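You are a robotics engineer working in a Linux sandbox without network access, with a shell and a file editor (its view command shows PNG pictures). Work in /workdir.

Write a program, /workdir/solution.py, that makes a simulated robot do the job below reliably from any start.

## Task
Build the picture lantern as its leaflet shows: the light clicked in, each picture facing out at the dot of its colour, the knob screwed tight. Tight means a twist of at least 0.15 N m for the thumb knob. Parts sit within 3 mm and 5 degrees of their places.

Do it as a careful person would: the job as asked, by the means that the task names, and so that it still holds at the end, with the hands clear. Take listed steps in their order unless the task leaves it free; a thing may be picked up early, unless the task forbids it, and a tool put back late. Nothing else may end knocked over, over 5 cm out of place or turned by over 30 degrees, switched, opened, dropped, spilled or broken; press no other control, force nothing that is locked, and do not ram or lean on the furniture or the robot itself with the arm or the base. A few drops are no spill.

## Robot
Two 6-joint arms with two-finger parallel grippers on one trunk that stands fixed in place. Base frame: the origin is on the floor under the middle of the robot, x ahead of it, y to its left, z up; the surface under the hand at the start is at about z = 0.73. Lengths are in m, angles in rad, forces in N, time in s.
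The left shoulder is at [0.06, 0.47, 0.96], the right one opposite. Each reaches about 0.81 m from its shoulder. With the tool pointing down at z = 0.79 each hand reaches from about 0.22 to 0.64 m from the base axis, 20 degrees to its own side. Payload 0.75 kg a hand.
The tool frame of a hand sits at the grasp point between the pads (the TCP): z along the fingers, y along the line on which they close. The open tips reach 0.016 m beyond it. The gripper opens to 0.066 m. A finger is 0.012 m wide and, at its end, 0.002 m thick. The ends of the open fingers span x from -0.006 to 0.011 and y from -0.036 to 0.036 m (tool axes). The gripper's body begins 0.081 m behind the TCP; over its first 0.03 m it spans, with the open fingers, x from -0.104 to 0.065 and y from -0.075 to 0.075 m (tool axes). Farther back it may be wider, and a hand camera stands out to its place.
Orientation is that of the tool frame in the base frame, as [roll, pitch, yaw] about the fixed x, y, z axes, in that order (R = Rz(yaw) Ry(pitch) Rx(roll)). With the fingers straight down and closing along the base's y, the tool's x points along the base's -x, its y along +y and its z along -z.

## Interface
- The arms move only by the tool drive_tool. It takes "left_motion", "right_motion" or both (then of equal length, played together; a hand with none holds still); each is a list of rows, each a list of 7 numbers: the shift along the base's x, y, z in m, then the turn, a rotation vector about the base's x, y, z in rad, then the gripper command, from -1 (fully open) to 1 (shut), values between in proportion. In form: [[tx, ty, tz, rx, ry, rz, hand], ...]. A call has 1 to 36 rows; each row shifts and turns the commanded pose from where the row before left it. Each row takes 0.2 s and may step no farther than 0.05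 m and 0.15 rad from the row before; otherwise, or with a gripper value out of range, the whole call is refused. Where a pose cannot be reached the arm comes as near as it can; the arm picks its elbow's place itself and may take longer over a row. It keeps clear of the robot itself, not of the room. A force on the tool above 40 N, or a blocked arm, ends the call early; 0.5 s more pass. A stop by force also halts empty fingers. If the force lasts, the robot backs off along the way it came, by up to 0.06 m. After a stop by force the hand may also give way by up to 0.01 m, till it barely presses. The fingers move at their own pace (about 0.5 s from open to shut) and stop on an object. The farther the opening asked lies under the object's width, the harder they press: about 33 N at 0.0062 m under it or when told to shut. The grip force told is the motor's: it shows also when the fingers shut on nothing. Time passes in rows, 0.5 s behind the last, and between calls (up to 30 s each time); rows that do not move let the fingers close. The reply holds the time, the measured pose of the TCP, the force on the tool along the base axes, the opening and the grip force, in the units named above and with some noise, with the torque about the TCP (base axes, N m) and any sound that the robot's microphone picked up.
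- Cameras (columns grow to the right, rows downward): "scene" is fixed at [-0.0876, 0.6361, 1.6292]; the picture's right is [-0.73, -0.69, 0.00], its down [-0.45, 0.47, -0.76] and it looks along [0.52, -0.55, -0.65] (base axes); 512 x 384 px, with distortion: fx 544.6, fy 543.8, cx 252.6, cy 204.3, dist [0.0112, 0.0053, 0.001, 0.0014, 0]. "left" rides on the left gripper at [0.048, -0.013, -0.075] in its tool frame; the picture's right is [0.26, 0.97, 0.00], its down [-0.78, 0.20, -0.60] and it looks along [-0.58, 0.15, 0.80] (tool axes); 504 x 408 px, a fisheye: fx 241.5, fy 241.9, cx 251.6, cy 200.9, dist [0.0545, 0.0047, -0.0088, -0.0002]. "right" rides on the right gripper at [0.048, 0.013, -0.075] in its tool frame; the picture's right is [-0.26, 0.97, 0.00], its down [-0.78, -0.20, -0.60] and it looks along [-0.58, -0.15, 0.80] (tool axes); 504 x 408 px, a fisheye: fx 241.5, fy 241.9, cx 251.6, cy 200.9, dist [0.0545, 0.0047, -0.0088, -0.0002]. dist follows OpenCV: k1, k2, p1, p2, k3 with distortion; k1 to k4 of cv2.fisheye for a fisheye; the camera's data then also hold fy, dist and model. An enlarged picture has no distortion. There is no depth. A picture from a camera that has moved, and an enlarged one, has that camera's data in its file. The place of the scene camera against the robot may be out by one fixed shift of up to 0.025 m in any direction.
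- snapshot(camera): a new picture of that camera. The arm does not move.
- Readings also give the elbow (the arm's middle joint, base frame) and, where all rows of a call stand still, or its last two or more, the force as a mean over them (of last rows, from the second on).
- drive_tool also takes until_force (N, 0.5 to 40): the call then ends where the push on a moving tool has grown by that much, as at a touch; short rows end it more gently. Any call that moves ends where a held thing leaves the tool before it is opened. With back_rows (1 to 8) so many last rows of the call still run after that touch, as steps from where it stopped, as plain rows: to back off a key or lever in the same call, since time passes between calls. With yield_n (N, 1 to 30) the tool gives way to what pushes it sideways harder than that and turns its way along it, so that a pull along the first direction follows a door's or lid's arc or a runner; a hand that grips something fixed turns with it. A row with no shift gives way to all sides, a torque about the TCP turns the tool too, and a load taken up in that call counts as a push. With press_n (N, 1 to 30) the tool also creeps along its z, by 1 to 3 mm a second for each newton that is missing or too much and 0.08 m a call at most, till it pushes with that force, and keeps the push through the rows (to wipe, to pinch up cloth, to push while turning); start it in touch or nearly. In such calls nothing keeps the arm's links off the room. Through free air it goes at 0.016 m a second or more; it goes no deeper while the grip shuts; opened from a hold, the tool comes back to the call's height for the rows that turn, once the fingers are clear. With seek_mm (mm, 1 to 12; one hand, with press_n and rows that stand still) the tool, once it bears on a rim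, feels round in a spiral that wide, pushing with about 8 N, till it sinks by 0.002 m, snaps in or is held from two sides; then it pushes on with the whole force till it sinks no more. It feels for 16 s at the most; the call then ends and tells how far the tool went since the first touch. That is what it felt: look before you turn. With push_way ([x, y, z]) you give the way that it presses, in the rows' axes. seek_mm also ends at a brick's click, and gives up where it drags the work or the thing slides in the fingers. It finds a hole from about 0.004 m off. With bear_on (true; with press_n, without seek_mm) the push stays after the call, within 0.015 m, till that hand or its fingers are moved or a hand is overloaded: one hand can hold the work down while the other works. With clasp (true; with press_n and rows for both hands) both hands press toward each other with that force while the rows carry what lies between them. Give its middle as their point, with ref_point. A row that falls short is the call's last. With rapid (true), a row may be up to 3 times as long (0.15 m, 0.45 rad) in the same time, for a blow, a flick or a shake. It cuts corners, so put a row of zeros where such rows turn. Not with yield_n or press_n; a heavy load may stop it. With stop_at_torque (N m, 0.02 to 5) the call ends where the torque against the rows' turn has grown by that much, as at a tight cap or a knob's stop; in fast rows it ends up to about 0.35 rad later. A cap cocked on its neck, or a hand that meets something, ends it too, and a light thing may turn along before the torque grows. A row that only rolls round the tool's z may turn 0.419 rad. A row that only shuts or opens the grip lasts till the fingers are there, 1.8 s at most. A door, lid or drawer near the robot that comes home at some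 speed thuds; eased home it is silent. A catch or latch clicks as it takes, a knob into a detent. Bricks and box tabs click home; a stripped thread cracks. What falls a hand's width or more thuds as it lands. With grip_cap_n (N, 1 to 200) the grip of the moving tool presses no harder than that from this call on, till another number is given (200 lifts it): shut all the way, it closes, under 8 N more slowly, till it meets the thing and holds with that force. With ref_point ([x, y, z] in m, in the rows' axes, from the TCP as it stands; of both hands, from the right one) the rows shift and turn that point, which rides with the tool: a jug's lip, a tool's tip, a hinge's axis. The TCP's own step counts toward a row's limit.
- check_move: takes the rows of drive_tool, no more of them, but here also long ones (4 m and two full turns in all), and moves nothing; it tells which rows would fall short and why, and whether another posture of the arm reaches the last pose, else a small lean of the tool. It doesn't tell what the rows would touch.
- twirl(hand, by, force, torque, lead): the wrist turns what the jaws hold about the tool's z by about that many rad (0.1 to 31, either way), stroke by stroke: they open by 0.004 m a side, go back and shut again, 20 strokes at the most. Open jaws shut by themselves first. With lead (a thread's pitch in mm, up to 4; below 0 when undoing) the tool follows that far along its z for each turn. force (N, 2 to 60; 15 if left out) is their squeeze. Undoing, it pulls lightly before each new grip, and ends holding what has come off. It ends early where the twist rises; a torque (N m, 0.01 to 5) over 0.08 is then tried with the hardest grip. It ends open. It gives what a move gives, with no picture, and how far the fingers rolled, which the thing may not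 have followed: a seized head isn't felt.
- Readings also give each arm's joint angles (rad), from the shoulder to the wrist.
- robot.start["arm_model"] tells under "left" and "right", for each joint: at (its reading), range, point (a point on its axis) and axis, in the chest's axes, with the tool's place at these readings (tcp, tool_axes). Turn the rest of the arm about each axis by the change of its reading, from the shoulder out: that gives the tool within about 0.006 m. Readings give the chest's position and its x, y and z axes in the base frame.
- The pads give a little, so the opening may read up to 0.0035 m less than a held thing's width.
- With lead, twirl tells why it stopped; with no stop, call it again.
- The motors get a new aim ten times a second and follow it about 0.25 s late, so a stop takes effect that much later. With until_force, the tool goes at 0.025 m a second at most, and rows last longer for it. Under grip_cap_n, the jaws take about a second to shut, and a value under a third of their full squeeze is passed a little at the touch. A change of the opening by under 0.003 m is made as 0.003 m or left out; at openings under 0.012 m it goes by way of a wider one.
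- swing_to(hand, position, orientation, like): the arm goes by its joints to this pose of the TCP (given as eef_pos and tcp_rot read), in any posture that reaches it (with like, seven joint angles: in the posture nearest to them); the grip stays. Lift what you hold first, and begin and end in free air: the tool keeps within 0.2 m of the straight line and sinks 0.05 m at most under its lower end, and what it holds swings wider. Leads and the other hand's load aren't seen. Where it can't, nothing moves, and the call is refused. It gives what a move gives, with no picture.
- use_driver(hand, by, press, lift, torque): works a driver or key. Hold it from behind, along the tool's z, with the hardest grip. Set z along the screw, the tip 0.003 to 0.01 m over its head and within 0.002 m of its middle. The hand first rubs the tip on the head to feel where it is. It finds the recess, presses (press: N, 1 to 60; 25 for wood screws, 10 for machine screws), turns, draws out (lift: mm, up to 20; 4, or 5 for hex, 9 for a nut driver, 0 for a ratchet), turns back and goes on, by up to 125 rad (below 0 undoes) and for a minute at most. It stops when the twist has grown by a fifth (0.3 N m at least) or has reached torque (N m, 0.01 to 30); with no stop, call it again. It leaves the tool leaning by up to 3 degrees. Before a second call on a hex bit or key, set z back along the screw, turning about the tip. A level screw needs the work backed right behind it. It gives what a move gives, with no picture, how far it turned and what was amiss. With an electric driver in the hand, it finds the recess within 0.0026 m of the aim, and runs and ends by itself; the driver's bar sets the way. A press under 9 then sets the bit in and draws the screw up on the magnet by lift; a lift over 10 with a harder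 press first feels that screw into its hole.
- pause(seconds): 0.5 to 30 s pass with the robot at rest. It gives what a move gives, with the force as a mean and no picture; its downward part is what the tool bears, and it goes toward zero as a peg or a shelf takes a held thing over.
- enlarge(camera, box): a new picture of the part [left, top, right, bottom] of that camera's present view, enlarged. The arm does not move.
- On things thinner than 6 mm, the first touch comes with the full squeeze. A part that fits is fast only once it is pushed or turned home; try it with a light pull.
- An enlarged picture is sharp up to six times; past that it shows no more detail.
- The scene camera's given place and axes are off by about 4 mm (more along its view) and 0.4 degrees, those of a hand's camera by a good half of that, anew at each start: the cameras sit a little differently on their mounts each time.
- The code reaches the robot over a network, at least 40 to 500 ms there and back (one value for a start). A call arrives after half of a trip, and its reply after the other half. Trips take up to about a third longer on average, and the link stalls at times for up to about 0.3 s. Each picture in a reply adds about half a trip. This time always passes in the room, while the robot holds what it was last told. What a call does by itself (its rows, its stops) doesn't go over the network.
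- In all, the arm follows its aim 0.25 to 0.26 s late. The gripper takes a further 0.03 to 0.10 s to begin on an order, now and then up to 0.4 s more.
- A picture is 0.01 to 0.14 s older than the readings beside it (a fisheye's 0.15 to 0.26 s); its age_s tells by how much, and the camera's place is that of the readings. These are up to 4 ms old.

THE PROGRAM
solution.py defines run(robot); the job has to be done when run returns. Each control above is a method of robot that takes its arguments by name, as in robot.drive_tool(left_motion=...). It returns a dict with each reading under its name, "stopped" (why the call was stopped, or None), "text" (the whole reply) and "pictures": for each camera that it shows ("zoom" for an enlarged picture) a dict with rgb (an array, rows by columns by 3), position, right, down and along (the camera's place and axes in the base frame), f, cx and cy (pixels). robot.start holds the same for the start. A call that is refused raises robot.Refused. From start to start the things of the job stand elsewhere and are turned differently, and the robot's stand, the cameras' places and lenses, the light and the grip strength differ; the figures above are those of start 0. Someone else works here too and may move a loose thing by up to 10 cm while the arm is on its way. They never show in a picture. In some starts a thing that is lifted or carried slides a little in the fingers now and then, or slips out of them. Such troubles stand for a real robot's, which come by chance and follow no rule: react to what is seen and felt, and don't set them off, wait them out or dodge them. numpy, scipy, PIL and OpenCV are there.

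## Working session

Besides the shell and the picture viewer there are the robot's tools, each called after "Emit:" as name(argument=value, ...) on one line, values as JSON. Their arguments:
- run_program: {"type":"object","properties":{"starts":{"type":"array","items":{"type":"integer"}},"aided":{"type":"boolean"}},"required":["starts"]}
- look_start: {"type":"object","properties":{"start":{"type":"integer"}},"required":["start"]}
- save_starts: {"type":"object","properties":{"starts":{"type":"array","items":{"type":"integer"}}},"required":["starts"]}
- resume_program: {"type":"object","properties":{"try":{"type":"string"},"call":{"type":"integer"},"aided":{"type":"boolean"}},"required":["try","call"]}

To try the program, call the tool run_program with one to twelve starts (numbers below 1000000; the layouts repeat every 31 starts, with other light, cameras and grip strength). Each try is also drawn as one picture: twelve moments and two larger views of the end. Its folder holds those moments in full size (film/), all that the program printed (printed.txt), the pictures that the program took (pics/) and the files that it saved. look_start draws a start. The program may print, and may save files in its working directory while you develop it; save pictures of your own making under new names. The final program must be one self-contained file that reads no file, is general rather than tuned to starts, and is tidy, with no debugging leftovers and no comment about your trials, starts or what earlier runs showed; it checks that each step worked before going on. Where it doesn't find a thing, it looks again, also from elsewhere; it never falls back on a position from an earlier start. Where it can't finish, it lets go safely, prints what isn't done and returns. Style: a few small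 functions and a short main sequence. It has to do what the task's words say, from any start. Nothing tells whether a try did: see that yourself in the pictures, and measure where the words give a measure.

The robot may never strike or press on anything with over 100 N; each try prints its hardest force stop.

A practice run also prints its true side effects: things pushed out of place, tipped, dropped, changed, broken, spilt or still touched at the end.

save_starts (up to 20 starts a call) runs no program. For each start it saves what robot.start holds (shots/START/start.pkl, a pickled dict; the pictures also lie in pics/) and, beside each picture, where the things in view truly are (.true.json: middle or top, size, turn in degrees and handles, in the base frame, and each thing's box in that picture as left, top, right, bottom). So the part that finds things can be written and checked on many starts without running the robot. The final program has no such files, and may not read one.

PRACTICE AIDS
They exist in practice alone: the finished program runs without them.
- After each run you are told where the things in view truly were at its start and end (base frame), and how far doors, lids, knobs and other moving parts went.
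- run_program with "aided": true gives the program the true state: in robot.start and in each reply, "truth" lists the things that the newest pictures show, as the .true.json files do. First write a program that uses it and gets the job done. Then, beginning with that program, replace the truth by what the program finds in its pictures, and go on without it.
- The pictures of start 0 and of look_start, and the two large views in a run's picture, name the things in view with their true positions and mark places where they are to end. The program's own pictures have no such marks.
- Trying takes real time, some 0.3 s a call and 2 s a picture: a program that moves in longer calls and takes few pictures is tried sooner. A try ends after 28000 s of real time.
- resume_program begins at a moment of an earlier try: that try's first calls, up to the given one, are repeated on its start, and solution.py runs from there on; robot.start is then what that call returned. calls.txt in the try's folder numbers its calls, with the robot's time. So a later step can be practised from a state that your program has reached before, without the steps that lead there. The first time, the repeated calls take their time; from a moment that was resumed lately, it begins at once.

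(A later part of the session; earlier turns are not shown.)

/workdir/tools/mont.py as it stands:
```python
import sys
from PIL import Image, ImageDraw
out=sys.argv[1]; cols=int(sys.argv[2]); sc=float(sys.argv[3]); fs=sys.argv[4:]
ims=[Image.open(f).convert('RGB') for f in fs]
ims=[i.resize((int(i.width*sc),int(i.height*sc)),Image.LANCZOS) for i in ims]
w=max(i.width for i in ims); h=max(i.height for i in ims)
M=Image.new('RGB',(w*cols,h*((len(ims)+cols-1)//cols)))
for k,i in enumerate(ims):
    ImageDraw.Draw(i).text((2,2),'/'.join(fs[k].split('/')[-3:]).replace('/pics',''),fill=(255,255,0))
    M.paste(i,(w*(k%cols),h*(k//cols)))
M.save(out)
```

Emit:
run_program(starts=[34,39,42,49,31,33,36,44,46,48,50,32])

```text
start 34: the program ran to its end; ended at 1741 s after 1214 calls; force stops 0; side effects: none; picture: runs/045_start34/film.png
truly, at the start (base frame, m): lantern base middle [0.598, 0.068, 0.743], turned -23.0 degrees; corner post middle [0.49, 0.425, 0.79], turned -90.0 degrees; corner post middle [0.49, 0.365, 0.79], turned -90.0 degrees; corner post middle [0.49, 0.305, 0.79], turned -90.0 degrees; corner post middle [0.49, 0.245, 0.79], turned -90.0 degrees; blue picture panel middle [0.633, 0.395, 0.779], turned -90.0 degrees; orange picture panel middle [0.56, 0.395, 0.779], turned -90.0 degrees; green picture panel middle [0.56, 0.275, 0.779], turned -90.0 degrees; purple picture panel middle [0.633, 0.275, 0.779], turned -90.0 degrees; light globe middle [0.464, -0.182, 0.768], turned -175.0 degrees; ceiling plate middle [0.6, -0.12, 0.772], turned -90.0 degrees; lantern roof middle [0.661, -0.288, 0.764], turned 103.0 degrees; light module middle [0.49, -0.285, 0.752], turned 180.0 degrees; thumb knob middle [0.433, -0.083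, 0.739], turned -29.0 degrees; lantern wall board middle [0.56, 0.335, 0.738], turned -90.0 degrees; lantern roof board middle [0.56, -0.195, 0.738], turned -90.0 degrees
truly, at the end (base frame, m): lantern base middle [0.284, 0.028, 0.743], turned -24.0 degrees; corner post middle [0.345, 0.052, 0.799], turned -114.0 degrees; corner post middle [0.308, -0.033, 0.799], turned -113.0 degrees; corner post middle [0.224, 0.005, 0.799], turned 157.0 degrees; corner post middle [0.261, 0.089, 0.799], turned -114.0 degrees; blue picture panel middle [0.265, -0.014, 0.8], turned -24.0 degrees; orange picture panel middle [0.326, 0.009, 0.8], turned 65.0 degrees; green picture panel middle [0.304, 0.07, 0.8], turned 156.0 degrees; purple picture panel middle [0.242, 0.046, 0.8], turned -114.0 degrees; light globe middle [0.285, 0.029, 0.792], turned -147.0 degrees; ceiling plate middle [0.285, 0.028, 0.871], turned -24.0 degrees; lantern roof middle [0.285, 0.029, 0.871], turned 155.0 degrees; light module middle [0.285, 0.028, 0.761], turned -130.0 degrees; thumb knob middle [0.285, 0.028, 0.897], turned 34.0 degrees; lantern wall board middle [0.539, 0.337, 0.738], turned -89.0 degrees; yellow t-shirt middle [0.434, -0.678, 0.768], its own corners (two of the hem, then the upper outer ends) [[0.418, -0.698, 0.735], [0.427, -0.647, 0.736], [0.398, -0.594, 0.735], [0.485, -0.724, 0.735]], the middle of its top edge [0.43, -0.652, 0.804], 18% lying open
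done

start 39: the program ran to its end; ended at 2112 s after 1284 calls; force stops 0; side effects: none; picture: runs/045_start39/film.png
truly, at the start (base frame, m): lantern base middle [0.534, 0.051, 0.743], turned -19.0 degrees; corner post middle [0.49, 0.375, 0.79], turned -90.0 degrees; corner post middle [0.49, 0.315, 0.79], turned -90.0 degrees; corner post middle [0.49, 0.255, 0.79], turned -90.0 degrees; corner post middle [0.49, 0.195, 0.79], turned -90.0 degrees; blue picture panel middle [0.633, 0.345, 0.779], turned -90.0 degrees; orange picture panel middle [0.56, 0.345, 0.779], turned -90.0 degrees; green picture panel middle [0.56, 0.225, 0.779], turned -90.0 degrees; purple picture panel middle [0.633, 0.225, 0.779], turned -90.0 degrees; light globe middle [0.415, -0.083, 0.751], turned 59.0 degrees; ceiling plate middle [0.561, -0.196, 0.772], turned 87.0 degrees; lantern roof middle [0.662, -0.401, 0.762], turned -30.0 degrees; light module middle [0.49, -0.335, 0.752], turned 180.0 degrees; thumb knob middle [0.434, -0.174, 0.746], turned 79.0 degrees; lantern roof board middle [0.56, -0.245, 0.738], turned -90.0 degrees
truly, at the end (base frame, m): lantern base middle [0.29, 0.031, 0.743], turned -18.0 degrees; corner post middle [0.348, 0.061, 0.799], turned -107.0 degrees; corner post middle [0.319, -0.027, 0.799], turned -108.0 degrees; corner post middle [0.232, 0.001, 0.799], turned 162.0 degrees; corner post middle [0.26, 0.089, 0.799], turned -108.0 degrees; blue picture panel middle [0.275, -0.013, 0.8], turned -19.0 degrees; orange picture panel middle [0.334, 0.016, 0.8], turned 72.0 degrees; green picture panel middle [0.304, 0.075, 0.8], turned 162.0 degrees; purple picture panel middle [0.246, 0.045, 0.8], turned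 -108.0 degrees; light globe middle [0.289, 0.03, 0.791], turned 95.0 degrees; ceiling plate middle [0.29, 0.03, 0.871], turned 162.0 degrees; lantern roof middle [0.29, 0.03, 0.871], turned 69.0 degrees; light module middle [0.29, 0.031, 0.761], turned -130.0 degrees; thumb knob middle [0.29, 0.03, 0.897], turned -13.0 degrees; lantern wall board middle [0.545, 0.305, 0.738], turned -95.0 degrees; lantern roof board middle [0.56, -0.245, 0.738], turned -90.0 degrees
done

start 42: the program ran to its end; ended at 2145 s after 1278 calls; force stops 0; side effects: none; picture: runs/045_start42/film.png
truly, at the start (base frame, m): lantern base middle [0.603, 0.12, 0.743], turned 166.0 degrees; corner post middle [0.49, 0.475, 0.79], turned -90.0 degrees; corner post middle [0.49, 0.415, 0.79], turned -90.0 degrees; corner post middle [0.49, 0.355, 0.79], turned -90.0 degrees; corner post middle [0.49, 0.295, 0.79], turned -90.0 degrees; blue picture panel middle [0.633, 0.445, 0.779], turned -90.0 degrees; orange picture panel middle [0.56, 0.445, 0.779], turned -90.0 degrees; green picture panel middle [0.56, 0.325, 0.779], turned -90.0 degrees; purple picture panel middle [0.633, 0.325, 0.779], turned -90.0 degrees; light globe middle [0.474, -0.149, 0.768], turned -101.0 degrees; ceiling plate middle [0.605, -0.066, 0.772], turned -91.0 degrees; lantern roof middle [0.65, -0.227, 0.764], turned -120.0 degrees; light module middle [0.497, -0.314, 0.747], turned -68.0 degrees; thumb knob middle [0.423, -0.096, 0.739], turned 156.0 degrees; lantern wall board middle [0.56, 0.385, 0.738], turned -90.0 degrees; lantern roof board middle [0.564, -0.14, 0.738], turned -91.0 degrees
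truly, at the end (base frame, m): lantern base middle [0.294, 0.031, 0.743], turned 167.0 degrees; corner post middle [0.349, 0.065, 0.799], turned -103.0 degrees; corner post middle [0.328, -0.025, 0.799], turned 167.0 degrees; corner post middle [0.239, -0.003, 0.799], turned 168.0 degrees; corner post middle [0.259, 0.086, 0.799], turned 167.0 degrees; blue picture panel middle [0.305, 0.075, 0.8], turned 166.0 degrees; orange picture panel middle [0.249, 0.042, 0.8], turned -103.0 degrees; green picture panel middle [0.283, -0.014, 0.8], turned -14.0 degrees; purple picture panel middle [0.339, 0.02, 0.8], turned 76.0 degrees; light globe middle [0.293, 0.031, 0.791], turned -80.0 degrees; ceiling plate middle [0.294, 0.031, 0.871], turned -104.0 degrees; lantern roof middle [0.294, 0.031, 0.871], turned -106.0 degrees; light module middle [0.294, 0.031, 0.761], turned -63.0 degrees; thumb knob middle [0.294, 0.031, 0.897], turned 161.0 degrees; yellow t-shirt middle [0.434, -0.628, 0.768], its own corners (two of the hem, then the upper outer ends) [[0.418, -0.648, 0.735], [0.427, -0.597, 0.736], [0.398, -0.544, 0.735], [0.485, -0.674, 0.735]], the middle of its top edge [0.43, -0.602, 0.804], 18% lying open; press basket middle [0.43, -0.62, 0.757], turned -90.0 degrees
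trouble: stopped in row 5 (right hand): the held thing left the tool; the commanded pose is now the measured one
done

start 49: the program ran to its end; ended at 2364 s after 1545 calls; force stops 0; side effects: none; picture: runs/045_start49/film.png
truly, at the start (base frame, m): lantern base middle [0.597, 0.133, 0.743], turned 95.0 degrees; corner post middle [0.49, 0.475, 0.79], turned -90.0 degrees; corner post middle [0.49, 0.415, 0.79], turned -90.0 degrees; corner post middle [0.49, 0.355, 0.79], turned -90.0 degrees; corner post middle [0.49, 0.295, 0.79], turned -90.0 degrees; blue picture panel middle [0.633, 0.445, 0.779], turned -90.0 degrees; orange picture panel middle [0.56, 0.445, 0.779], turned -90.0 degrees; green picture panel middle [0.56, 0.325, 0.779], turned -90.0 degrees; purple picture panel middle [0.633, 0.325, 0.779], turned -90.0 degrees; light globe middle [0.418, 0.035, 0.751], turned 28.0 degrees; ceiling plate middle [0.62, -0.115, 0.772], turned 12.0 degrees; lantern roof middle [0.613, -0.272, 0.764], turned 169.0 degrees; light module middle [0.473, -0.225, 0.752], turned 178.0 degrees; thumb knob middle [0.5, -0.047, 0.756], turned 133.0 degrees; lantern roof board middle [0.546, -0.138, 0.738], turned -92.0 degrees; lantern wall board middle [0.56, 0.385, 0.738], turned -90.0 degrees
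truly, at the end (base frame, m): lantern base middle [0.29, 0.033, 0.743], turned 97.0 degrees; corner post middle [0.341, -0.007, 0.799], turned -172.0 degrees; corner post middle [0.25, -0.018, 0.799], turned -173.0 degrees; corner post middle [0.239, 0.073, 0.799], turned -173.0 degrees; corner post middle [0.33, 0.084, 0.799], turned -173.0 degrees; blue picture panel middle [0.336, 0.038, 0.8], turned 96.0 degrees; orange picture panel middle [0.285, 0.079, 0.8], turned -174.0 degrees; green picture panel middle [0.245, 0.028, 0.8], turned -83.0 degrees; purple picture panel middle [0.296, -0.013, 0.8], turned 7.0 degrees; light globe middle [0.291, 0.032, 0.791], turned 13.0 degrees; ceiling plate middle [0.29, 0.033, 0.871], turned 97.0 degrees; lantern roof middle [0.29, 0.033, 0.871], turned -86.0 degrees; light module middle [0.29, 0.033, 0.761], turned -140.0 degrees; thumb knob middle [0.29, 0.033, 0.897], turned -65.0 degrees; yellow t-shirt middle [0.434, -0.628, 0.768], its own corners (two of the hem, then the upper outer ends) [[0.418, -0.648, 0.735], [0.427, -0.597, 0.736], [0.398, -0.544, 0.735], [0.485, -0.674, 0.735]], the middle of its top edge [0.43, -0.602, 0.804], 18% lying open; press basket middle [0.43, -0.62, 0.757], turned -90.0 degrees
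done

start 31: the program ran to its end; ended at 2179 s after 1419 calls; force stops 0; side effects: none; picture: runs/045_start31/film.png
truly, at the start (base frame, m): lantern base middle [0.574, -0.013, 0.743], turned 24.0 degrees; corner post middle [0.54, 0.325, 0.79], turned -90.0 degrees; corner post middle [0.54, 0.265, 0.79], turned -90.0 degrees; corner post middle [0.54, 0.205, 0.79], turned -90.0 degrees; corner post middle [0.54, 0.145, 0.79], turned -90.0 degrees; blue picture panel middle [0.683, 0.295, 0.779], turned -90.0 degrees; orange picture panel middle [0.61, 0.295, 0.779], turned -90.0 degrees; green picture panel middle [0.61, 0.175, 0.779], turned -90.0 degrees; purple picture panel middle [0.683, 0.175, 0.779], turned -90.0 degrees; light globe middle [0.467, -0.161, 0.751], turned 161.0 degrees; ceiling plate middle [0.65, -0.22, 0.772], turned -90.0 degrees; lantern roof middle [0.683, -0.416, 0.764], turned 143.0 degrees; light module middle [0.54, -0.385, 0.752], turned 180.0 degrees; thumb knob middle [0.48, -0.259, 0.739], turned -82.0 degrees
truly, at the end (base frame, m): lantern base middle [0.286, 0.023, 0.743], turned 24.0 degrees; corner post middle [0.347, -0.001, 0.799], turned -155.0 degrees; corner post middle [0.262, -0.038, 0.799], turned -156.0 degrees; corner post middle [0.225, 0.046, 0.799], turned -156.0 degrees; corner post middle [0.31, 0.083, 0.799], turned -156.0 degrees; blue picture panel middle [0.304, -0.02, 0.8], turned 24.0 degrees; orange picture panel middle [0.328, 0.041, 0.8], turned 113.0 degrees; green picture panel middle [0.268, 0.065, 0.8], turned -156.0 degrees; purple picture panel middle [0.244, 0.004, 0.8], turned -67.0 degrees; light globe middle [0.286, 0.023, 0.791], turned -161.0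 degrees; ceiling plate middle [0.286, 0.023, 0.871], turned -66.0 degrees; lantern roof middle [0.286, 0.023, 0.871], turned -159.0 degrees; light module middle [0.286, 0.023, 0.76], turned -126.0 degrees; thumb knob middle [0.286, 0.023, 0.897], turned -23.0 degrees; lantern wall board middle [0.595, 0.254, 0.738], turned -99.0 degrees; lantern roof board middle [0.609, -0.295, 0.738], turned -90.0 degrees
done

start 33: the program ran to its end; ended at 2141 s after 1281 calls; force stops 0; side effects: none; picture: runs/045_start33/film.png
truly, at the start (base frame, m): lantern base middle [0.504, 0.027, 0.743], turned 151.0 degrees; corner post middle [0.49, 0.375, 0.79], turned -90.0 degrees; corner post middle [0.49, 0.315, 0.79], turned -90.0 degrees; corner post middle [0.49, 0.255, 0.79], turned -90.0 degrees; corner post middle [0.49, 0.195, 0.79], turned -90.0 degrees; blue picture panel middle [0.633, 0.345, 0.779], turned -90.0 degrees; orange picture panel middle [0.56, 0.345, 0.779], turned -90.0 degrees; green picture panel middle [0.56, 0.225, 0.779], turned -90.0 degrees; purple picture panel middle [0.633, 0.225, 0.779], turned -90.0 degrees; light globe middle [0.429, -0.156, 0.751], turned -13.0 degrees; ceiling plate middle [0.6, -0.17, 0.772], turned -90.0 degrees; lantern roof middle [0.678, -0.329, 0.763], turned -54.0 degrees; light module middle [0.489, -0.414, 0.747], turned -72.0 degrees; thumb knob middle [0.432, -0.236, 0.739], turned -173.0 degrees; lantern roof board middle [0.56, -0.245, 0.738], turned -90.0 degrees
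truly, at the end (base frame, m): lantern base middle [0.295, 0.026, 0.743], turned 152.0 degrees; corner post middle [0.357, 0.044, 0.799], turned -118.0 degrees; corner post middle [0.314, -0.037, 0.799], turned -118.0 degrees; corner post middle [0.233, 0.007, 0.799], turned -119.0 degrees; corner post middle [0.277, 0.088, 0.799], turned -118.0 degrees; blue picture panel middle [0.317, 0.066, 0.8], turned 151.0 degrees; orange picture panel middle [0.255, 0.048, 0.8], turned -118.0 degrees; green picture panel middle [0.273, -0.015, 0.8], turned -28.0 degrees; purple picture panel middle [0.336, 0.004, 0.8], turned 62.0 degrees; light globe middle [0.295, 0.026, 0.791], turned 7.0 degrees; ceiling plate middle [0.295, 0.025, 0.871], turned -29.0 degrees; lantern roof middle [0.295, 0.025, 0.871], turned -32.0 degrees; light module middle [0.295, 0.026, 0.76], turned -20.0 degrees; thumb knob middle [0.295, 0.025, 0.897], turned -127.0 degrees; lantern wall board middle [0.547, 0.304, 0.738], turned -96.0 degrees; lantern roof board middle [0.56, -0.245, 0.738], turned -90.0 degrees
done

start 36: the program ran to its end; ended at 2027 s after 1360 calls; force stops 0; side effects: none; picture: runs/045_start36/film.png
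truly, at the start (base frame, m): lantern base middle [0.551, 0.058, 0.743], turned 81.0 degrees; corner post middle [0.49, 0.375, 0.79], turned -90.0 degrees; corner post middle [0.49, 0.315, 0.79], turned -90.0 degrees; corner post middle [0.49, 0.255, 0.79], turned -90.0 degrees; corner post middle [0.49, 0.195, 0.79], turned -90.0 degrees; blue picture panel middle [0.632, 0.345, 0.779], turned -90.0 degrees; orange picture panel middle [0.56, 0.345, 0.779], turned -90.0 degrees; green picture panel middle [0.56, 0.225, 0.779], turned -90.0 degrees; purple picture panel middle [0.632, 0.225, 0.779], turned -90.0 degrees; light globe middle [0.314, -0.232, 0.75], turned -69.0 degrees; ceiling plate middle [0.6, -0.17, 0.772], turned -90.0 degrees; lantern roof middle [0.605, -0.405, 0.761], turned -78.0 degrees; light module middle [0.49, -0.335, 0.752], turned 180.0 degrees; thumb knob middle [0.422, -0.117, 0.739], turned -47.0 degrees; lantern roof board middle [0.56, -0.245, 0.738], turned -90.0 degrees
truly, at the end (base frame, m): lantern base middle [0.296, 0.027, 0.743], turned 82.0 degrees; corner post middle [0.348, 0.066, 0.799], turned 172.0 degrees; corner post middle [0.335, -0.025, 0.799], turned 172.0 degrees; corner post middle [0.244, -0.012, 0.799], turned 172.0 degrees; corner post middle [0.257, 0.079, 0.799], turned 172.0 degrees; blue picture panel middle [0.341, 0.02, 0.8], turned 82.0 degrees; orange picture panel middle [0.302, 0.073, 0.8], turned 172.0 degrees; green picture panel middle [0.25, 0.034, 0.8], turned -98.0 degrees; purple picture panel middle [0.29, -0.019, 0.8], turned -8.0 degrees; light globe middle [0.296, 0.027, 0.791], turned 3.0 degrees; ceiling plate middle [0.296, 0.026, 0.871], turned -8.0 degrees; lantern roof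 middle [0.296, 0.026, 0.871], turned 79.0 degrees; light module middle [0.296, 0.027, 0.76], turned -136.0 degrees; thumb knob middle [0.296, 0.026, 0.897], turned -140.0 degrees; lantern wall board middle [0.546, 0.302, 0.738], turned -96.0 degrees; lantern roof board middle [0.56, -0.245, 0.738], turned -90.0 degrees
done

start 44: the program ran to its end; ended at 1322 s after 908 calls; force stops 0; side effects: none; picture: runs/045_start44/film.png
truly, at the start (base frame, m): lantern base middle [0.59, 0.046, 0.743], turned 92.0 degrees; corner post middle [0.49, 0.375, 0.79], turned -90.0 degrees; corner post middle [0.49, 0.315, 0.79], turned -90.0 degrees; corner post middle [0.49, 0.255, 0.79], turned -90.0 degrees; corner post middle [0.49, 0.195, 0.79], turned -90.0 degrees; blue picture panel middle [0.633, 0.345, 0.779], turned -90.0 degrees; orange picture panel middle [0.56, 0.345, 0.779], turned -90.0 degrees; green picture panel middle [0.56, 0.225, 0.779], turned -90.0 degrees; purple picture panel middle [0.633, 0.225, 0.779], turned -90.0 degrees; light globe middle [0.292, -0.222, 0.749], turned 85.0 degrees; ceiling plate middle [0.591, -0.175, 0.772], turned -89.0 degrees; lantern roof middle [0.652, -0.402, 0.762], turned 67.0 degrees; light module middle [0.484, -0.342, 0.752], turned -179.0 degrees; thumb knob middle [0.433, -0.056, 0.739], turned 135.0 degrees; lantern roof board middle [0.553, -0.251, 0.738], turned -89.0 degrees; lantern wall board middle [0.56, 0.285, 0.738], turned -90.0 degrees
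truly, at the end (base frame, m): lantern base middle [0.296, 0.028, 0.743], turned 93.0 degrees; corner post middle [0.35, -0.021, 0.802], turned -177.0 degrees; corner post middle [0.253, -0.02, 0.799], turned -177.0 degrees; corner post middle [0.248, 0.072, 0.799], turned -178.0 degrees; corner post middle [0.342, 0.081, 0.8], turned -177.0 degrees; blue picture panel middle [0.344, 0.036, 0.807], turned 92.0 degrees; orange picture panel middle [0.277, 0.209, 0.731], turned -180.0 degrees; green picture panel middle [0.251, 0.026, 0.8], turned -86.0 degrees; purple picture panel middle [0.294, -0.084, 0.746], turned -6.0 degrees; light globe middle [0.295, 0.029, 0.792], turned -74.0 degrees; ceiling plate middle [0.591, -0.175, 0.772], turned -89.0 degrees; lantern roof middle [0.651, -0.403, 0.762], turned 67.0 degrees; light module middle [0.296, 0.029, 0.761], turned -138.0 degrees; thumb knob middle [0.363, -0.343, 0.739], turned 8.0 degrees; lantern wall board middle [0.542, 0.303, 0.738], turned -98.0 degrees; lantern roof board middle [0.552, -0.251, 0.738], turned -89.0 degrees
trouble: lost sight of the panel
trouble: lost sight of the panel
trouble: lost sight of the panel
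trouble: lost sight of the panel
trouble: lost sight of the panel
FAILED in panel3 Failure('gave up')

start 46: the program ran to its end; ended at 1966 s after 1370 calls; force stops 0; side effects: none; picture: runs/045_start46/film.png
truly, at the start (base frame, m): lantern base middle [0.59, 0.029, 0.743], turned -82.0 degrees; corner post middle [0.501, 0.371, 0.79], turned -95.0 degrees; corner post middle [0.496, 0.312, 0.79], turned -95.0 degrees; corner post middle [0.491, 0.252, 0.79], turned -95.0 degrees; corner post middle [0.486, 0.192, 0.79], turned -95.0 degrees; blue picture panel middle [0.641, 0.33, 0.779], turned -95.0 degrees; orange picture panel middle [0.568, 0.336, 0.779], turned -95.0 degrees; green picture panel middle [0.559, 0.216, 0.779], turned -95.0 degrees; purple picture panel middle [0.631, 0.21, 0.779], turned -95.0 degrees; light globe middle [0.423, -0.035, 0.751], turned 161.0 degrees; ceiling plate middle [0.556, -0.176, 0.772], turned 141.0 degrees; lantern roof middle [0.611, -0.362, 0.764], turned -149.0 degrees; light module middle [0.49, -0.335, 0.752], turned 180.0 degrees; thumb knob middle [0.422, -0.235, 0.739], turned 12.0 degrees
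truly, at the end (base frame, m): lantern base middle [0.3, 0.028, 0.743], turned -82.0 degrees; corner post middle [0.352, -0.012, 0.799], turned -172.0 degrees; corner post middle [0.261, -0.025, 0.799], turned -172.0 degrees; corner post middle [0.248, 0.067, 0.799], turned -172.0 degrees; corner post middle [0.339, 0.08, 0.799], turned -171.0 degrees; blue picture panel middle [0.254, 0.021, 0.8], turned -82.0 degrees; orange picture panel middle [0.307, -0.018, 0.8], turned 8.0 degrees; green picture panel middle [0.345, 0.034, 0.8], turned 98.0 degrees; purple picture panel middle [0.294, 0.073, 0.8], turned -172.0 degrees; light globe middle [0.3, 0.027, 0.791], turned 4.0 degrees; ceiling plate middle [0.3, 0.027, 0.871], turned -171.0 degrees; lantern roof middle [0.3, 0.027, 0.871], turned -85.0 degrees; light module middle [0.3, 0.028, 0.761], turned -124.0 degrees; thumb knob middle [0.3, 0.027, 0.897], turned 42.0 degrees; lantern wall board middle [0.551, 0.297, 0.738], turned -101.0 degrees; lantern roof board middle [0.56, -0.245, 0.738], turned -90.0 degrees
trouble: the globe isn't where it was
done

start 48: the program ran to its end; ended at 2031 s after 1468 calls; force stops 0; side effects: none; picture: runs/045_start48/film.png
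truly, at the start (base frame, m): lantern base middle [0.607, 0.08, 0.743], turned 18.0 degrees; corner post middle [0.54, 0.425, 0.79], turned -90.0 degrees; corner post middle [0.54, 0.365, 0.79], turned -90.0 degrees; corner post middle [0.54, 0.305, 0.79], turned -90.0 degrees; corner post middle [0.54, 0.245, 0.79], turned -90.0 degrees; blue picture panel middle [0.683, 0.395, 0.779], turned -90.0 degrees; orange picture panel middle [0.61, 0.395, 0.779], turned -90.0 degrees; green picture panel middle [0.61, 0.275, 0.779], turned -90.0 degrees; purple picture panel middle [0.683, 0.275, 0.779], turned -90.0 degrees; light globe middle [0.518, -0.136, 0.768], turned 176.0 degrees; ceiling plate middle [0.684, -0.135, 0.772], turned 88.0 degrees; lantern roof middle [0.652, -0.37, 0.759], turned -113.0 degrees; light module middle [0.496, -0.362, 0.747], turned 75.0 degrees; thumb knob middle [0.484, -0.076, 0.746], turned 17.0 degrees
truly, at the end (base frame, m): lantern base middle [0.294, 0.027, 0.743], turned 19.0 degrees; corner post middle [0.352, -0.003, 0.799], turned -161.0 degrees; corner post middle [0.265, -0.032, 0.799], turned -161.0 degrees; corner post middle [0.236, 0.056, 0.799], turned -161.0 degrees; corner post middle [0.323, 0.085, 0.799], turned -161.0 degrees; blue picture panel middle [0.308, -0.017, 0.8], turned 18.0 degrees; orange picture panel middle [0.338, 0.041, 0.8], turned 108.0 degrees; green picture panel middle [0.28, 0.071, 0.8], turned -162.0 degrees; purple picture panel middle [0.25, 0.012, 0.8], turned -72.0 degrees; light globe middle [0.294, 0.025, 0.791], turned -164.0 degrees; ceiling plate middle [0.294, 0.026, 0.871], turned -161.0 degrees; lantern roof middle [0.294, 0.026, 0.871], turned 16.0 degrees; light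 module middle [0.294, 0.026, 0.761], turned 126.0 degrees; thumb knob middle [0.294, 0.026, 0.897], turned 39.0 degrees; lantern wall board middle [0.586, 0.335, 0.738], turned -86.0 degrees; yellow t-shirt middle [0.484, -0.678, 0.768], its own corners (two of the hem, then the upper outer ends) [[0.468, -0.698, 0.735], [0.477, -0.647, 0.736], [0.448, -0.594, 0.735], [0.535, -0.724, 0.735]], the middle of its top edge [0.48, -0.652, 0.804], 18% lying open
trouble: stopped in row 6 (right hand): the held thing left the tool; the commanded pose is now the measured one
done

start 50: the program ran to its end; ended at 2000 s after 1242 calls; force stops 0; side effects: none; picture: runs/045_start50/film.png
truly, at the start (base frame, m): lantern base middle [0.568, 0.1, 0.743], turned -85.0 degrees; corner post middle [0.49, 0.475, 0.79], turned -90.0 degrees; corner post middle [0.49, 0.415, 0.79], turned -90.0 degrees; corner post middle [0.49, 0.355, 0.79], turned -90.0 degrees; corner post middle [0.49, 0.295, 0.79], turned -90.0 degrees; blue picture panel middle [0.633, 0.445, 0.779], turned -90.0 degrees; orange picture panel middle [0.56, 0.445, 0.779], turned -90.0 degrees; green picture panel middle [0.56, 0.325, 0.779], turned -90.0 degrees; purple picture panel middle [0.633, 0.325, 0.779], turned -90.0 degrees; light globe middle [0.461, -0.123, 0.768], turned -37.0 degrees; ceiling plate middle [0.6, -0.07, 0.772], turned -90.0 degrees; lantern roof middle [0.565, -0.276, 0.764], turned -67.0 degrees; light module middle [0.445, -0.314, 0.747], turned -76.0 degrees; thumb knob middle [0.414, 0.0, 0.739], turned -53.0 degrees; lantern roof board middle [0.56, -0.145, 0.738], turned -90.0 degrees; lantern wall board middle [0.56, 0.385, 0.738], turned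 -90.0 degrees
truly, at the end (base frame, m): lantern base middle [0.293, 0.034, 0.743], turned -84.0 degrees; corner post middle [0.343, -0.008, 0.799], turned -175.0 degrees; corner post middle [0.251, -0.016, 0.799], turned -174.0 degrees; corner post middle [0.243, 0.075, 0.799], turned -174.0 degrees; corner post middle [0.334, 0.084, 0.799], turned -174.0 degrees; blue picture panel middle [0.247, 0.029, 0.8], turned -85.0 degrees; orange picture panel middle [0.297, -0.012, 0.8], turned 5.0 degrees; green picture panel middle [0.339, 0.038, 0.8], turned 95.0 degrees; purple picture panel middle [0.289, 0.08, 0.8], turned -175.0 degrees; light globe middle [0.292, 0.034, 0.792], turned -13.0 degrees; ceiling plate middle [0.293, 0.034, 0.871], turned 5.0 degrees; lantern roof middle [0.293, 0.034, 0.871], turned 4.0 degrees; light module middle [0.293, 0.034, 0.761], turned -35.0 degrees; thumb knob middle [0.293, 0.034, 0.897], turned -35.0 degrees; yellow t-shirt middle [0.434, -0.628, 0.768], its own corners (two of the hem, then the upper outer ends) [[0.418, -0.648, 0.735], [0.427, -0.597, 0.736], [0.398, -0.544, 0.735], [0.485, -0.674, 0.735]], the middle of its top edge [0.43, -0.602, 0.804], 18% lying open; press basket middle [0.43, -0.62, 0.757], turned -90.0 degrees
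trouble: stopped in row 3 (right hand): the held thing left the tool; the commanded pose is now the measured one
done

start 32: the program ran to its end; ended at 1835 s after 1232 calls; force stops 0; side effects: none; picture: runs/045_start32/film.png
truly, at the start (base frame, m): lantern base middle [0.571, 0.111, 0.743], turned -93.0 degrees; corner post middle [0.49, 0.425, 0.79], turned -90.0 degrees; corner post middle [0.49, 0.365, 0.79], turned -90.0 degrees; corner post middle [0.49, 0.305, 0.79], turned -90.0 degrees; corner post middle [0.49, 0.245, 0.79], turned -90.0 degrees; blue picture panel middle [0.632, 0.395, 0.779], turned -90.0 degrees; orange picture panel middle [0.56, 0.395, 0.779], turned -90.0 degrees; green picture panel middle [0.56, 0.275, 0.779], turned -90.0 degrees; purple picture panel middle [0.632, 0.275, 0.779], turned -90.0 degrees; light globe middle [0.416, -0.163, 0.751], turned 178.0 degrees; ceiling plate middle [0.602, -0.134, 0.772], turned -90.0 degrees; lantern roof middle [0.654, -0.344, 0.764], turned -56.0 degrees; light module middle [0.493, -0.3, 0.752], turned -180.0 degrees; thumb knob middle [0.457, 0.048, 0.739], turned 165.0 degrees; lantern roof board middle [0.562, -0.21, 0.738], turned -90.0 degrees
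truly, at the end (base frame, m): lantern base middle [0.297, 0.028, 0.743], turned -93.0 degrees; corner post middle [0.341, -0.02, 0.799], turned 177.0 degrees; corner post middle [0.249, -0.016, 0.799], turned 178.0 degrees; corner post middle [0.253, 0.077, 0.799], turned 178.0 degrees; corner post middle [0.345, 0.073, 0.799], turned 177.0 degrees; blue picture panel middle [0.251, 0.031, 0.8], turned -92.0 degrees; orange picture panel middle [0.296, -0.018, 0.8], turned -2.0 degrees; green picture panel middle [0.343, 0.027, 0.8], turned 88.0 degrees; purple picture panel middle [0.299, 0.075, 0.8], turned 178.0 degrees; light globe middle [0.298, 0.028, 0.791], turned -148.0 degrees; ceiling plate middle [0.297, 0.028, 0.871], turned -2.0 degrees; lantern roof middle [0.297, 0.029, 0.871], turned -5.0 degrees; light module middle [0.297, 0.028, 0.761], turned -128.0 degrees; thumb knob middle [0.297, 0.028, 0.897], turned -102.0 degrees; lantern wall board middle [0.537, 0.337, 0.738], turned -89.0 degrees; yellow t-shirt middle [0.434, -0.678, 0.768], its own corners (two of the hem, then the upper outer ends) [[0.419, -0.698, 0.735], [0.427, -0.647, 0.736], [0.398, -0.594, 0.735], [0.485, -0.724, 0.735]], the middle of its top edge [0.43, -0.652, 0.804], 18% lying open
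done
```

```bash
cd /workdir; cat tools/lg.sh; cat runs/045_start44/ck.txt | tail -5; bash tools/lg.sh 045_start44 "enter|sink|refit|inspect|dots" $(grep post3 runs/045_start44/ck.txt | cut -d' ' -f2) 90 | sed -E 's/; base q.*mis/ mis/' | cut -c1-150
```

```text
#!/bin/bash
# lg.sh run_dir [skip regex] [first call] [lines]: compact log
awk -v c=${3:-0} '$1+0>=c' /workdir/runs/$1/log.txt | grep -v "^ \|^$\|spot.* q0.[0-6]\|dots\|${2:-at grip}" | sed -E 's/ +/ /g; s/\[ /\[/g; s/ \]/\]/g; s/ at \[[^;]*;//2g; s/ [0-9]+s / /; s/([0-9]\.[0-9])[0-9]([] ])/\1\2/g; s/ (light|globe) q0?\.[0-9][0-9]?//g; s/observe \[[0-9, ]*\]/obs/; s/np.float64//g' | cut -c1-170 | head -${4:-70}
post3 480 768.8
panel0 584 891.6
panel1 660 984.1
panel2 740 1093.8
back 762 1133.0
480 obs post q0.8 at [342.8 -9.8 746.8] tilt 0.2 yaw -86.4 mis [-2.7 1.3 2.5] [(0.89)]
480 released [0.4 -0. -0.2 -1.9 -6.6 5.3]
480 CHECKPOINT post3 480
487 inspect [484, 487] base q0.9 at [293.7 33.5 729.4] tilt 0.1 yaw 3.2;
487 plan panel left 0.446 tilt 0.446
493 refit [493] panel q0.8 at [581.5 260.3 734.8] tilt 0.2 yaw 173.9; [3.9 0.4 -1.0 -1.2 -7.7 -2.5]
495 refit [495] panel q0.9 at [581.6 260.6 735.1] tilt 0.1 yaw 174.0; [0.0 0.2 0.2 3.1 1.3 1.1]
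502 at grip [0.5 -0.0 1.2 3.0 0.1 -2.3]
503 shut 1.9 32.5 [0.3 -0.6 1.7 5.8 -2.3 1.7]
506 refit [506] panel q0.9 at [584. 260.3 776.4] tilt 0.7 yaw 175.2; [1.5 -0.7 0.8 -3.8 -8.8 13.2]
508 refit [508] base q0.9 at [293.9 32. 729.2] tilt 0.5 yaw 3.2; [0.2 -1.5 -1.0 9.1 -1.8 -0.9]
511 refit [511] panel q0.9 at [300.3 -10.4 871.3] tilt 0.3 yaw -85.8; [-0.2 0.1 0.2 -0.2 1.1 10.1]
513 obs panel q0.9 at [300.3 -10.3 871.] tilt 0.4 yaw -85.7 mis [-0.1 1.2 3.7] [(0.95)]
516 obs panel q0.9 at [293.8 -15.2 861.9] tilt 5.0 yaw -86.8 mis [0.2 1.5 3.5] [(0.94)]
516 align [0.9 -3.7 0.9 -5.4 -1.1 -0.7] change [-0.0 -0.1 0.2 -1.1 -3. 2.5]
516 enter 15.599 [0.9 -3.7 -5.4 -1.1]
517 enter 14.664 [0.0 -0.0 8.5 1.6]
518 enter 12.858 [0.9 0.3 10.5 -2.0]
519 enter 10.089 [0.1 -0.2 8.5 -1.1]
520 enter 8.593 [0.2 -0.1 10.5 -2.2]
521 enter 7.595 [-0.6 -0.2 8.5 -1.1]
522 enter 7.585 [-0.1 -0.2 8.5 -2.1]
523 enter 5.977 [0.9 0.1 10.5 -7.1]
524 enter 3.264 [0.4 -0.4 9.4 -5.2]
525 enter 0.575 [-0.2 3.0 9.4 -4.3]
526 enter -1.924 [-0.8 2.6 9.3 -4.3]
527 enter -4.125 [0.1 0.7 3.3 -9.3]
528 enter -4.047 [1.5 1.0 3.4 -14.7]
529 enter -4.138 [0.7 0.7 3.5 -10.8]
530 enter -4.253 [1.3 0.6 4.4 -11.9]
531 enter -4.469 [1.7 0.6 6.2 -18.0]
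533 obs panel q0.9 at [294.7 -15.8 840.2] tilt 5.8 yaw -85.8 mis [0.5 2.7 2.8] [(0.95)]
533 grooves [-0.9 -0.1 88.3 0.9 0.1 81.2]
534 enter -6.299 [5.2 -2.1 7.0 -16.4]
535 enter -9.431 [4.4 -0.1 5.0 -14.3]
537 obs panel q0.8 at [304.6 -20.6 840.3] tilt 10.6 yaw -88.7 mis [0.9 3.2 4.8] [(0.37), (0.88)]
537 grooves [8.6 7.4 91. 6.3 8.9 75.7]
539 obs panel q0.9 at [305.5 -20.5 836.8] tilt 10.9 yaw -89.1 mis [1.3 0.1 10.3] [(0.62), (0.91)]
539 seated? [3.4 8.9 73.6 188.7 9.6 -36.1]
543 obs panel q0.9 at [297.7 -16.7 872.6] tilt 5.0 yaw -85.6 mis [1.1 2.9 5.4] [(0.94)]
543 align [2.2 1.8 10.1 12. -14.4 22.3] change [2.3 0.0 8.9 4.8 -10.8 18.4]
546 obs panel q0.9 at [294.9 -13.2 859.9] tilt 5.8 yaw -86.8 mis [1.4 2.8 5.4] [(0.93)]
546 align [-1.5 0.2 -2.8 -3.7 3.3 4.5] change [-0.0 -0.1 -0.6 0.6 -0.4 5.4]
546 enter 12.174 [-1.5 -0.0 -3.7 3.3]
547 enter 10.757 [-0.8 0. -3.7 1.4]
548 enter 4.761 [-0.0 -1.2 -9. -1.3]
549 enter 4.523 [0.5 -1.0 -9.1 -4.0]
550 enter 1.463 [-1.1 -3.4 -5.9 2.4]
551 enter -1.505 [-0.2 -2.0 1.0 -0.1]
552 enter -4.428 [0.0 -0.3 6.0 -0.3]
553 enter -6.829 [0.3 0.8 6. -2.2]
556 obs panel q0.8 at [297.4 -13.4 835.1] tilt 5.5 yaw -86.9 mis [1.4 3.6 5.1] [(0.89)]
556 grooves [-0.4 0.6 73.3 -0.4 1.0 80.9]
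557 enter -10.677 [2.5 -1.7 0.2 -4.2]
558 enter -15.664 [1.4 -1. 5.6 -3.7]
559 enter -20.739 [0.2 -1.3 5.7 -1.9]
560 enter -22.651 [0.6 -0.5 10.5 -5.8]
561 enter -27.4 [-0.3 -0.8 10.4 -3.9]
562 enter -29.3 [0.1 0.6 16.2 -8.]
563 enter -31.073 [1.6 1.2 20.0 -13.0]
566 obs panel q0.8 at [296.6 -14. 810.6] tilt 1.1 yaw -87.5 mis [1.2 4.0 4.8] [(0.81)]
566 grooves [0.4 0.2 53.2 -0.5 0.2 52.1]
567 enter -45.996 [-1.4 0.5 -2.0 9.2]
568 enter -48.373 [1.1 0.3 -7.0 1.4]
569 enter -53.466 [1.2 -0.0 -9.0 -0.6]
570 enter -58.613 [-0.2 -0.1 -9.1 2.2]
571 enter -63.502 [0.0 -0.2 -9.3 4.1]
572 enter -66.424 [0.7 -0.5 -9.4 1.1]
573 enter -72.492 [-0.1 -1.1 -11.5 1.1]
574 enter -78.182 [0.0 -1.5 -11.7 2.0]
575 enter -81.572 [0.3 -1.5 -6.6 6.0]
576 enter -82.669 [1.2 -1.4 -4.7 1.9]
579 obs panel q0.8 at [294.8 -16.6 762.2] tilt 0.6 yaw -88.5 mis [1.4 3.3 4.4] [(0.81)]
579 seated? [1.5 -1.7 5.2 -4.4 7.2 -28.4]
579 grooves [2.7 -1.7 5.0 0.4 -1.7 5.4]
584 obs panel q0.7 at [296.4 -13.8 759.5] tilt 1.6 yaw -87.0 mis [1.1 3. 3.9] [(0.75)]
584 released [-0.8 0.1 3.0 -24.6 18.8 -0.5]
584 CHECKPOINT panel0 584
591 inspect [588, 591] base q0.9 at [293.9 33.4 729.3] tilt 0.2 yaw 3.2;
591 plan panel left 0.446 tilt 0.446
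597 refit [597] panel q0.9 at [508.8 268.8 736.7] tilt 4.5 yaw 173.5; [3.3 1.5 0.2 -12.2 -84.8 -9.0]
599 refit [599] panel q0.9 at [508.5 268.7 735.3] tilt 4.6 yaw 174.1; [-0.3 -0.1 -1.3 7.5 -1.6 9.6]
601 at grip [0.0 -0.7 -0.2 -0.7 -1.1 -5.2]
602 shut 1.8 33.3 [-0.0 -0.1 -0.8 4.4 0.0 3.7]
605 refit [605] panel q0.9 at [508.4 269.5 775.5] tilt 4.5 yaw 174.1; [0.1 -0.0 0.4 -0.0 2.7 -0.0]
608 refit [608] base q0.8 at [293.6 31.6 728.9] tilt 0.5 yaw 3.3; [-0.3 -1.7 -1.4 10.5 3.6 2.3]
611 refit [611] panel q0.9 at [250.8 33.3 871.6] tilt 0.8 yaw -175.7; [1.2 -0.1 0.7 -4.3 -11.4 15.1]
613 obs panel q0.9 at [250.8 32.8 870.4] tilt 1.0 yaw -176.7 mis [1.8 2.8 1.3] [(0.94)]
616 obs panel q0.9 at [248.8 29.2 862.6] tilt 5.5 yaw -176.8 mis [2.2 3.0 0.8] [(0.96)]
616 align [0.2 0.4 1.6 3.1 1.4 2.1] change [0.1 0.2 0.8 2.3 -0.6 -0.6]
```

```bash
cd /workdir; for s in 42 48 50; do echo "== $s"; grep -B4 -A3 "RETRY" runs/045_start$s/log.txt | cut -c1-130; done
```

```text
== 42
139 290s refit [139] light q0.95 at [ 497.4 -318.1  731.4] tilt 0.5 yaw -35.7; [ 0.18  0.09 -0.28  3.48  1.82  0.66]
143 296s at grip [-1.21 -0.5  -0.37  5.    2.4   3.69]
144 298s shut 42.0 32.5 [-1.2  -0.71  0.53  2.14  1.98  3.63]
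145 299s STOPPED stopped in row 5 (right hand): the held thing left the tool; the commanded pose is now the measured one
145 299s RETRY Failure('stopped in row 5 (right hand): the held thing left the tool; the commanded pose is now the measured one') 
154 320s inspect [151, 154] kit q0.90 at [564.6 380.8 730.1] tilt 0.3 yaw -0.3;
154 320s rack parts [np.float64(0.85), np.float64(0.86), np.float64(0.86), np.float64(0.83), np.float64(0.94), np.float64(0.94), n
161 340s inspect [158, 161] light q0.92 at [ 492.4 -318.7  729.3] tilt 1.9 yaw 0.4;
== 48
861 1157s refit [861] roof q0.92 at [ 650.1 -361.2  743.8] tilt 10.0 yaw 67.7; [-0.11  0.55 -0.03  5.37  3.72  3.43]
863 1159s at grip [-1.02 -0.01 -1.04  6.77  5.06  0.78]
864 1161s shut 31.2 31.3 [-1.12  0.28 -0.95  7.15  5.99  2.69]
865 1163s STOPPED stopped in row 6 (right hand): the held thing left the tool; the commanded pose is now the measured one
865 1163s RETRY Failure('stopped in row 6 (right hand): the held thing left the tool; the commanded pose is now the measured one')
875 1181s inspect [872, 875] roof q0.94 at [ 647.9 -358.4  744. ] tilt 9.9 yaw 67.4;
875 1181s plan roof right 10.949 tilt 9.88
879 1188s refit [879] roof q0.96 at [ 648.6 -358.   744.7] tilt 10.0 yaw 67.3; [ 0.7   0.41  0.74  2.66 -2.6  -0.88]
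== 50
169 349s refit [169] light q0.95 at [ 441.4 -318.8  734.3] tilt 0.3 yaw 166.2; [-0.07 -0.19  0.25  0.79  1.92  4.81]
171 352s at grip [ 0.92 -0.47  0.67  4.   -0.64 -0.46]
172 354s shut 42.5 30.8 [ 1.24 -0.6   0.56 -2.38 -4.82 -1.64]
174 357s STOPPED stopped in row 3 (right hand): the held thing left the tool; the commanded pose is now the measured one
174 357s RETRY Failure('stopped in row 3 (right hand): the held thing left the tool; the commanded pose is now the measured one') 
183 377s inspect [180, 183] kit q0.90 at [564.7 378.7 729.9] tilt 0.2 yaw -0.6;
183 377s rack parts [np.float64(0.85), np.float64(0.86), np.float64(0.86), np.float64(0.84), np.float64(0.94), np.float64(0.93), n
190 397s inspect [187, 190] light q0.94 at [ 445.1 -327.5  732.4] tilt 1.7 yaw -0.6;
```

```bash
cd /workdir; bash tools/lg.sh 045_start44 "enter|sink|refit|inspect|dots|at grip|shut" 617 60 | sed -E 's/; base q.*mis/ mis/' | cut -c1-130; cd runs/045_start44/o; python3 /workdir/tools/mont.py /workdir/tmp/m.png 2 0.8 0537_obs*.png 0556_obs*.png 0566_obs*.png 0579_obs*.png 0584_obs*.png 0591_insp*.png
```

```text
617 enter 15.384 [0.4 0.1 6.0 1.4]
618 enter 14.882 [0.1 0.2 7.9 2.2]
619 enter 12.982 [0.3 -0. 7.9 2.1]
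620 enter 12.1 [-0.2 0.8 12.9 4.2]
621 enter 9.902 [-0.2 0.4 12.8 4.2]
622 enter 8.209 [0.0 -0.3 12.9 4.1]
623 enter 7.726 [-0.2 0.4 16.9 6.4]
624 enter 5.734 [-0.3 0.2 17.8 6.3]
625 enter 5.562 [-0.5 0.9 21.8 7.3]
626 enter 2.458 [0.1 0.2 21.9 6.2]
627 enter 0.953 [0.1 3.5 21.8 8.2]
628 enter -1.775 [0.9 0.6 9.9 1.0]
629 enter -3.064 [0.8 1.1 10.0 1.1]
630 enter -5.216 [-1. 0.2 9.8 10.2]
631 enter -8.748 [0.7 -1.0 8.1 3.5]
634 obs panel q0.9 at [246.2 33.9 834.5] tilt 5.3 yaw -177.8 mis [2.5 2.7 0.3] [(0.91)]
634 grooves [1.6 -3.1 82.9 0.4 -2.7 75.4]
635 enter -13.532 [-1.5 2.7 12.3 5.9]
636 enter -15.133 [-1.3 3.1 11.3 5.8]
637 enter -18.102 [-1.0 2.6 7.4 3.6]
638 enter -23.194 [-0.5 1.9 7.5 3.5]
639 enter -29.139 [-0.0 0.3 0.7 2.0]
640 enter -33.326 [0.2 0.1 0.7 1.9]
643 obs panel q0.8 at [247.5 31. 806.3] tilt 0.5 yaw -176.7 mis [2.8 3.5 -0.6] [(0.87)]
643 grooves [-0.0 0. 51.0 0.4 0. 51.2]
644 enter -42.935 [-0.7 -0.1 0.0 3.3]
645 enter -47.085 [0.6 0.1 0.1 2.2]
646 enter -52.849 [0.7 0.0 -0.7 2.0]
647 enter -57.5 [0.9 0.0 0.2 1.9]
648 enter -62.427 [1.1 0.1 0.3 1.7]
649 enter -67.193 [0.6 -0.1 -1.6 2.5]
650 enter -72.075 [0.5 -0.2 -1.5 3.3]
651 enter -76.674 [0.7 0.4 2.4 3.3]
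652 enter -81.957 [0.7 0.7 4.4 3.2]
655 obs panel q0.7 at [248.1 30.6 759.] tilt 1.3 yaw -177.0 mis [2.6 2.9 -0.7] [(0.73), (0.65), (0.27)]
655 seated? [0.0 0.2 3.5 1.4 7.4 0.1]
655 grooves [0.0 0.2 3.5 0.0 0.2 3.4]
660 obs panel q0.9 at [244.5 28.8 756.2] tilt 1.8 yaw -177.5 mis [2.8 2.5 -0.2] [(0.73), (0.72), (0.93)]
660 released [3.8 2.4 0.6 1.9 1.9 -8.7]
660 CHECKPOINT panel1 660
667 inspect [664, 667] base q0.9 at [293.7 33.1 729.4] tilt 0.5 yaw 3.1;
667 plan panel left 0.446 tilt 0.446
672 refit [672] panel q0.8 at [592.5 375.7 735.1] tilt 0.5 yaw 173.8; [2.4 -3.4 -0.3 -5.4 -9.6 -4.9]
674 refit [674] panel q0.8 at [592.5 377.7 735.7] tilt 0.3 yaw 173.8; [0.0 1.9 0.5 4.7 6.6 0.8]
678 at grip [0.2 -0.5 0.1 6.6 0.6 -2.6]
679 shut 1.8 33.1 [0.3 -0.6 0.2 6.5 0.6 -2.6]
682 refit [682] panel q0.8 at [591.6 376.6 775.8] tilt 0.6 yaw 173.6; [-0.2 -0.3 -0.2 -3.2 -0.6 -7.0]
685 refit [685] base q0.9 at [293.9 31.8 729.7] tilt 0.3 yaw 3.3; [0.2 -1.2 -1.0 13.8 -3.2 2.6]
689 refit [689] panel q0.8 at [340.6 36.8 872.4] tilt 0.7 yaw 3.0; [-0.1 -0.0 0.5 -1.1 -0.1 -0.3]
691 obs panel q0.8 at [340.5 37. 872.9] tilt 0.7 yaw 3.2 mis [-0.9 1.6 2.3] [(0.87)]
694 obs panel q0.8 at [340.9 34.6 863.1] tilt 5.5 yaw 2.7 mis [-1.3 1.6 3.1] [(0.88)]
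694 align [1.0 0.0 0.4 -0.9 1.3 0.7] change [0.2 -0.0 0.0 0.0 -0.9 1.0]
694 enter 15.429 [1.0 0.1 -0.9 1.3]
695 enter 14.239 [1.3 -0.0 -3.8 -0.7]
696 enter 12.337 [0.7 0.5 -2.9 -0.6]
697 enter 12.019 [-0.2 -0.3 -6.1 2.9]
698 enter 10.637 [-0.0 -0.7 -9.9 1.6]
699 enter 8.298 [-0.2 -0.0 -7.9 1.8]
700 enter 7.723 [0.2 -0.7 -12.8 -0.2]
701 enter 5.306 [0. -0.3 -10.8 -1.8]
```

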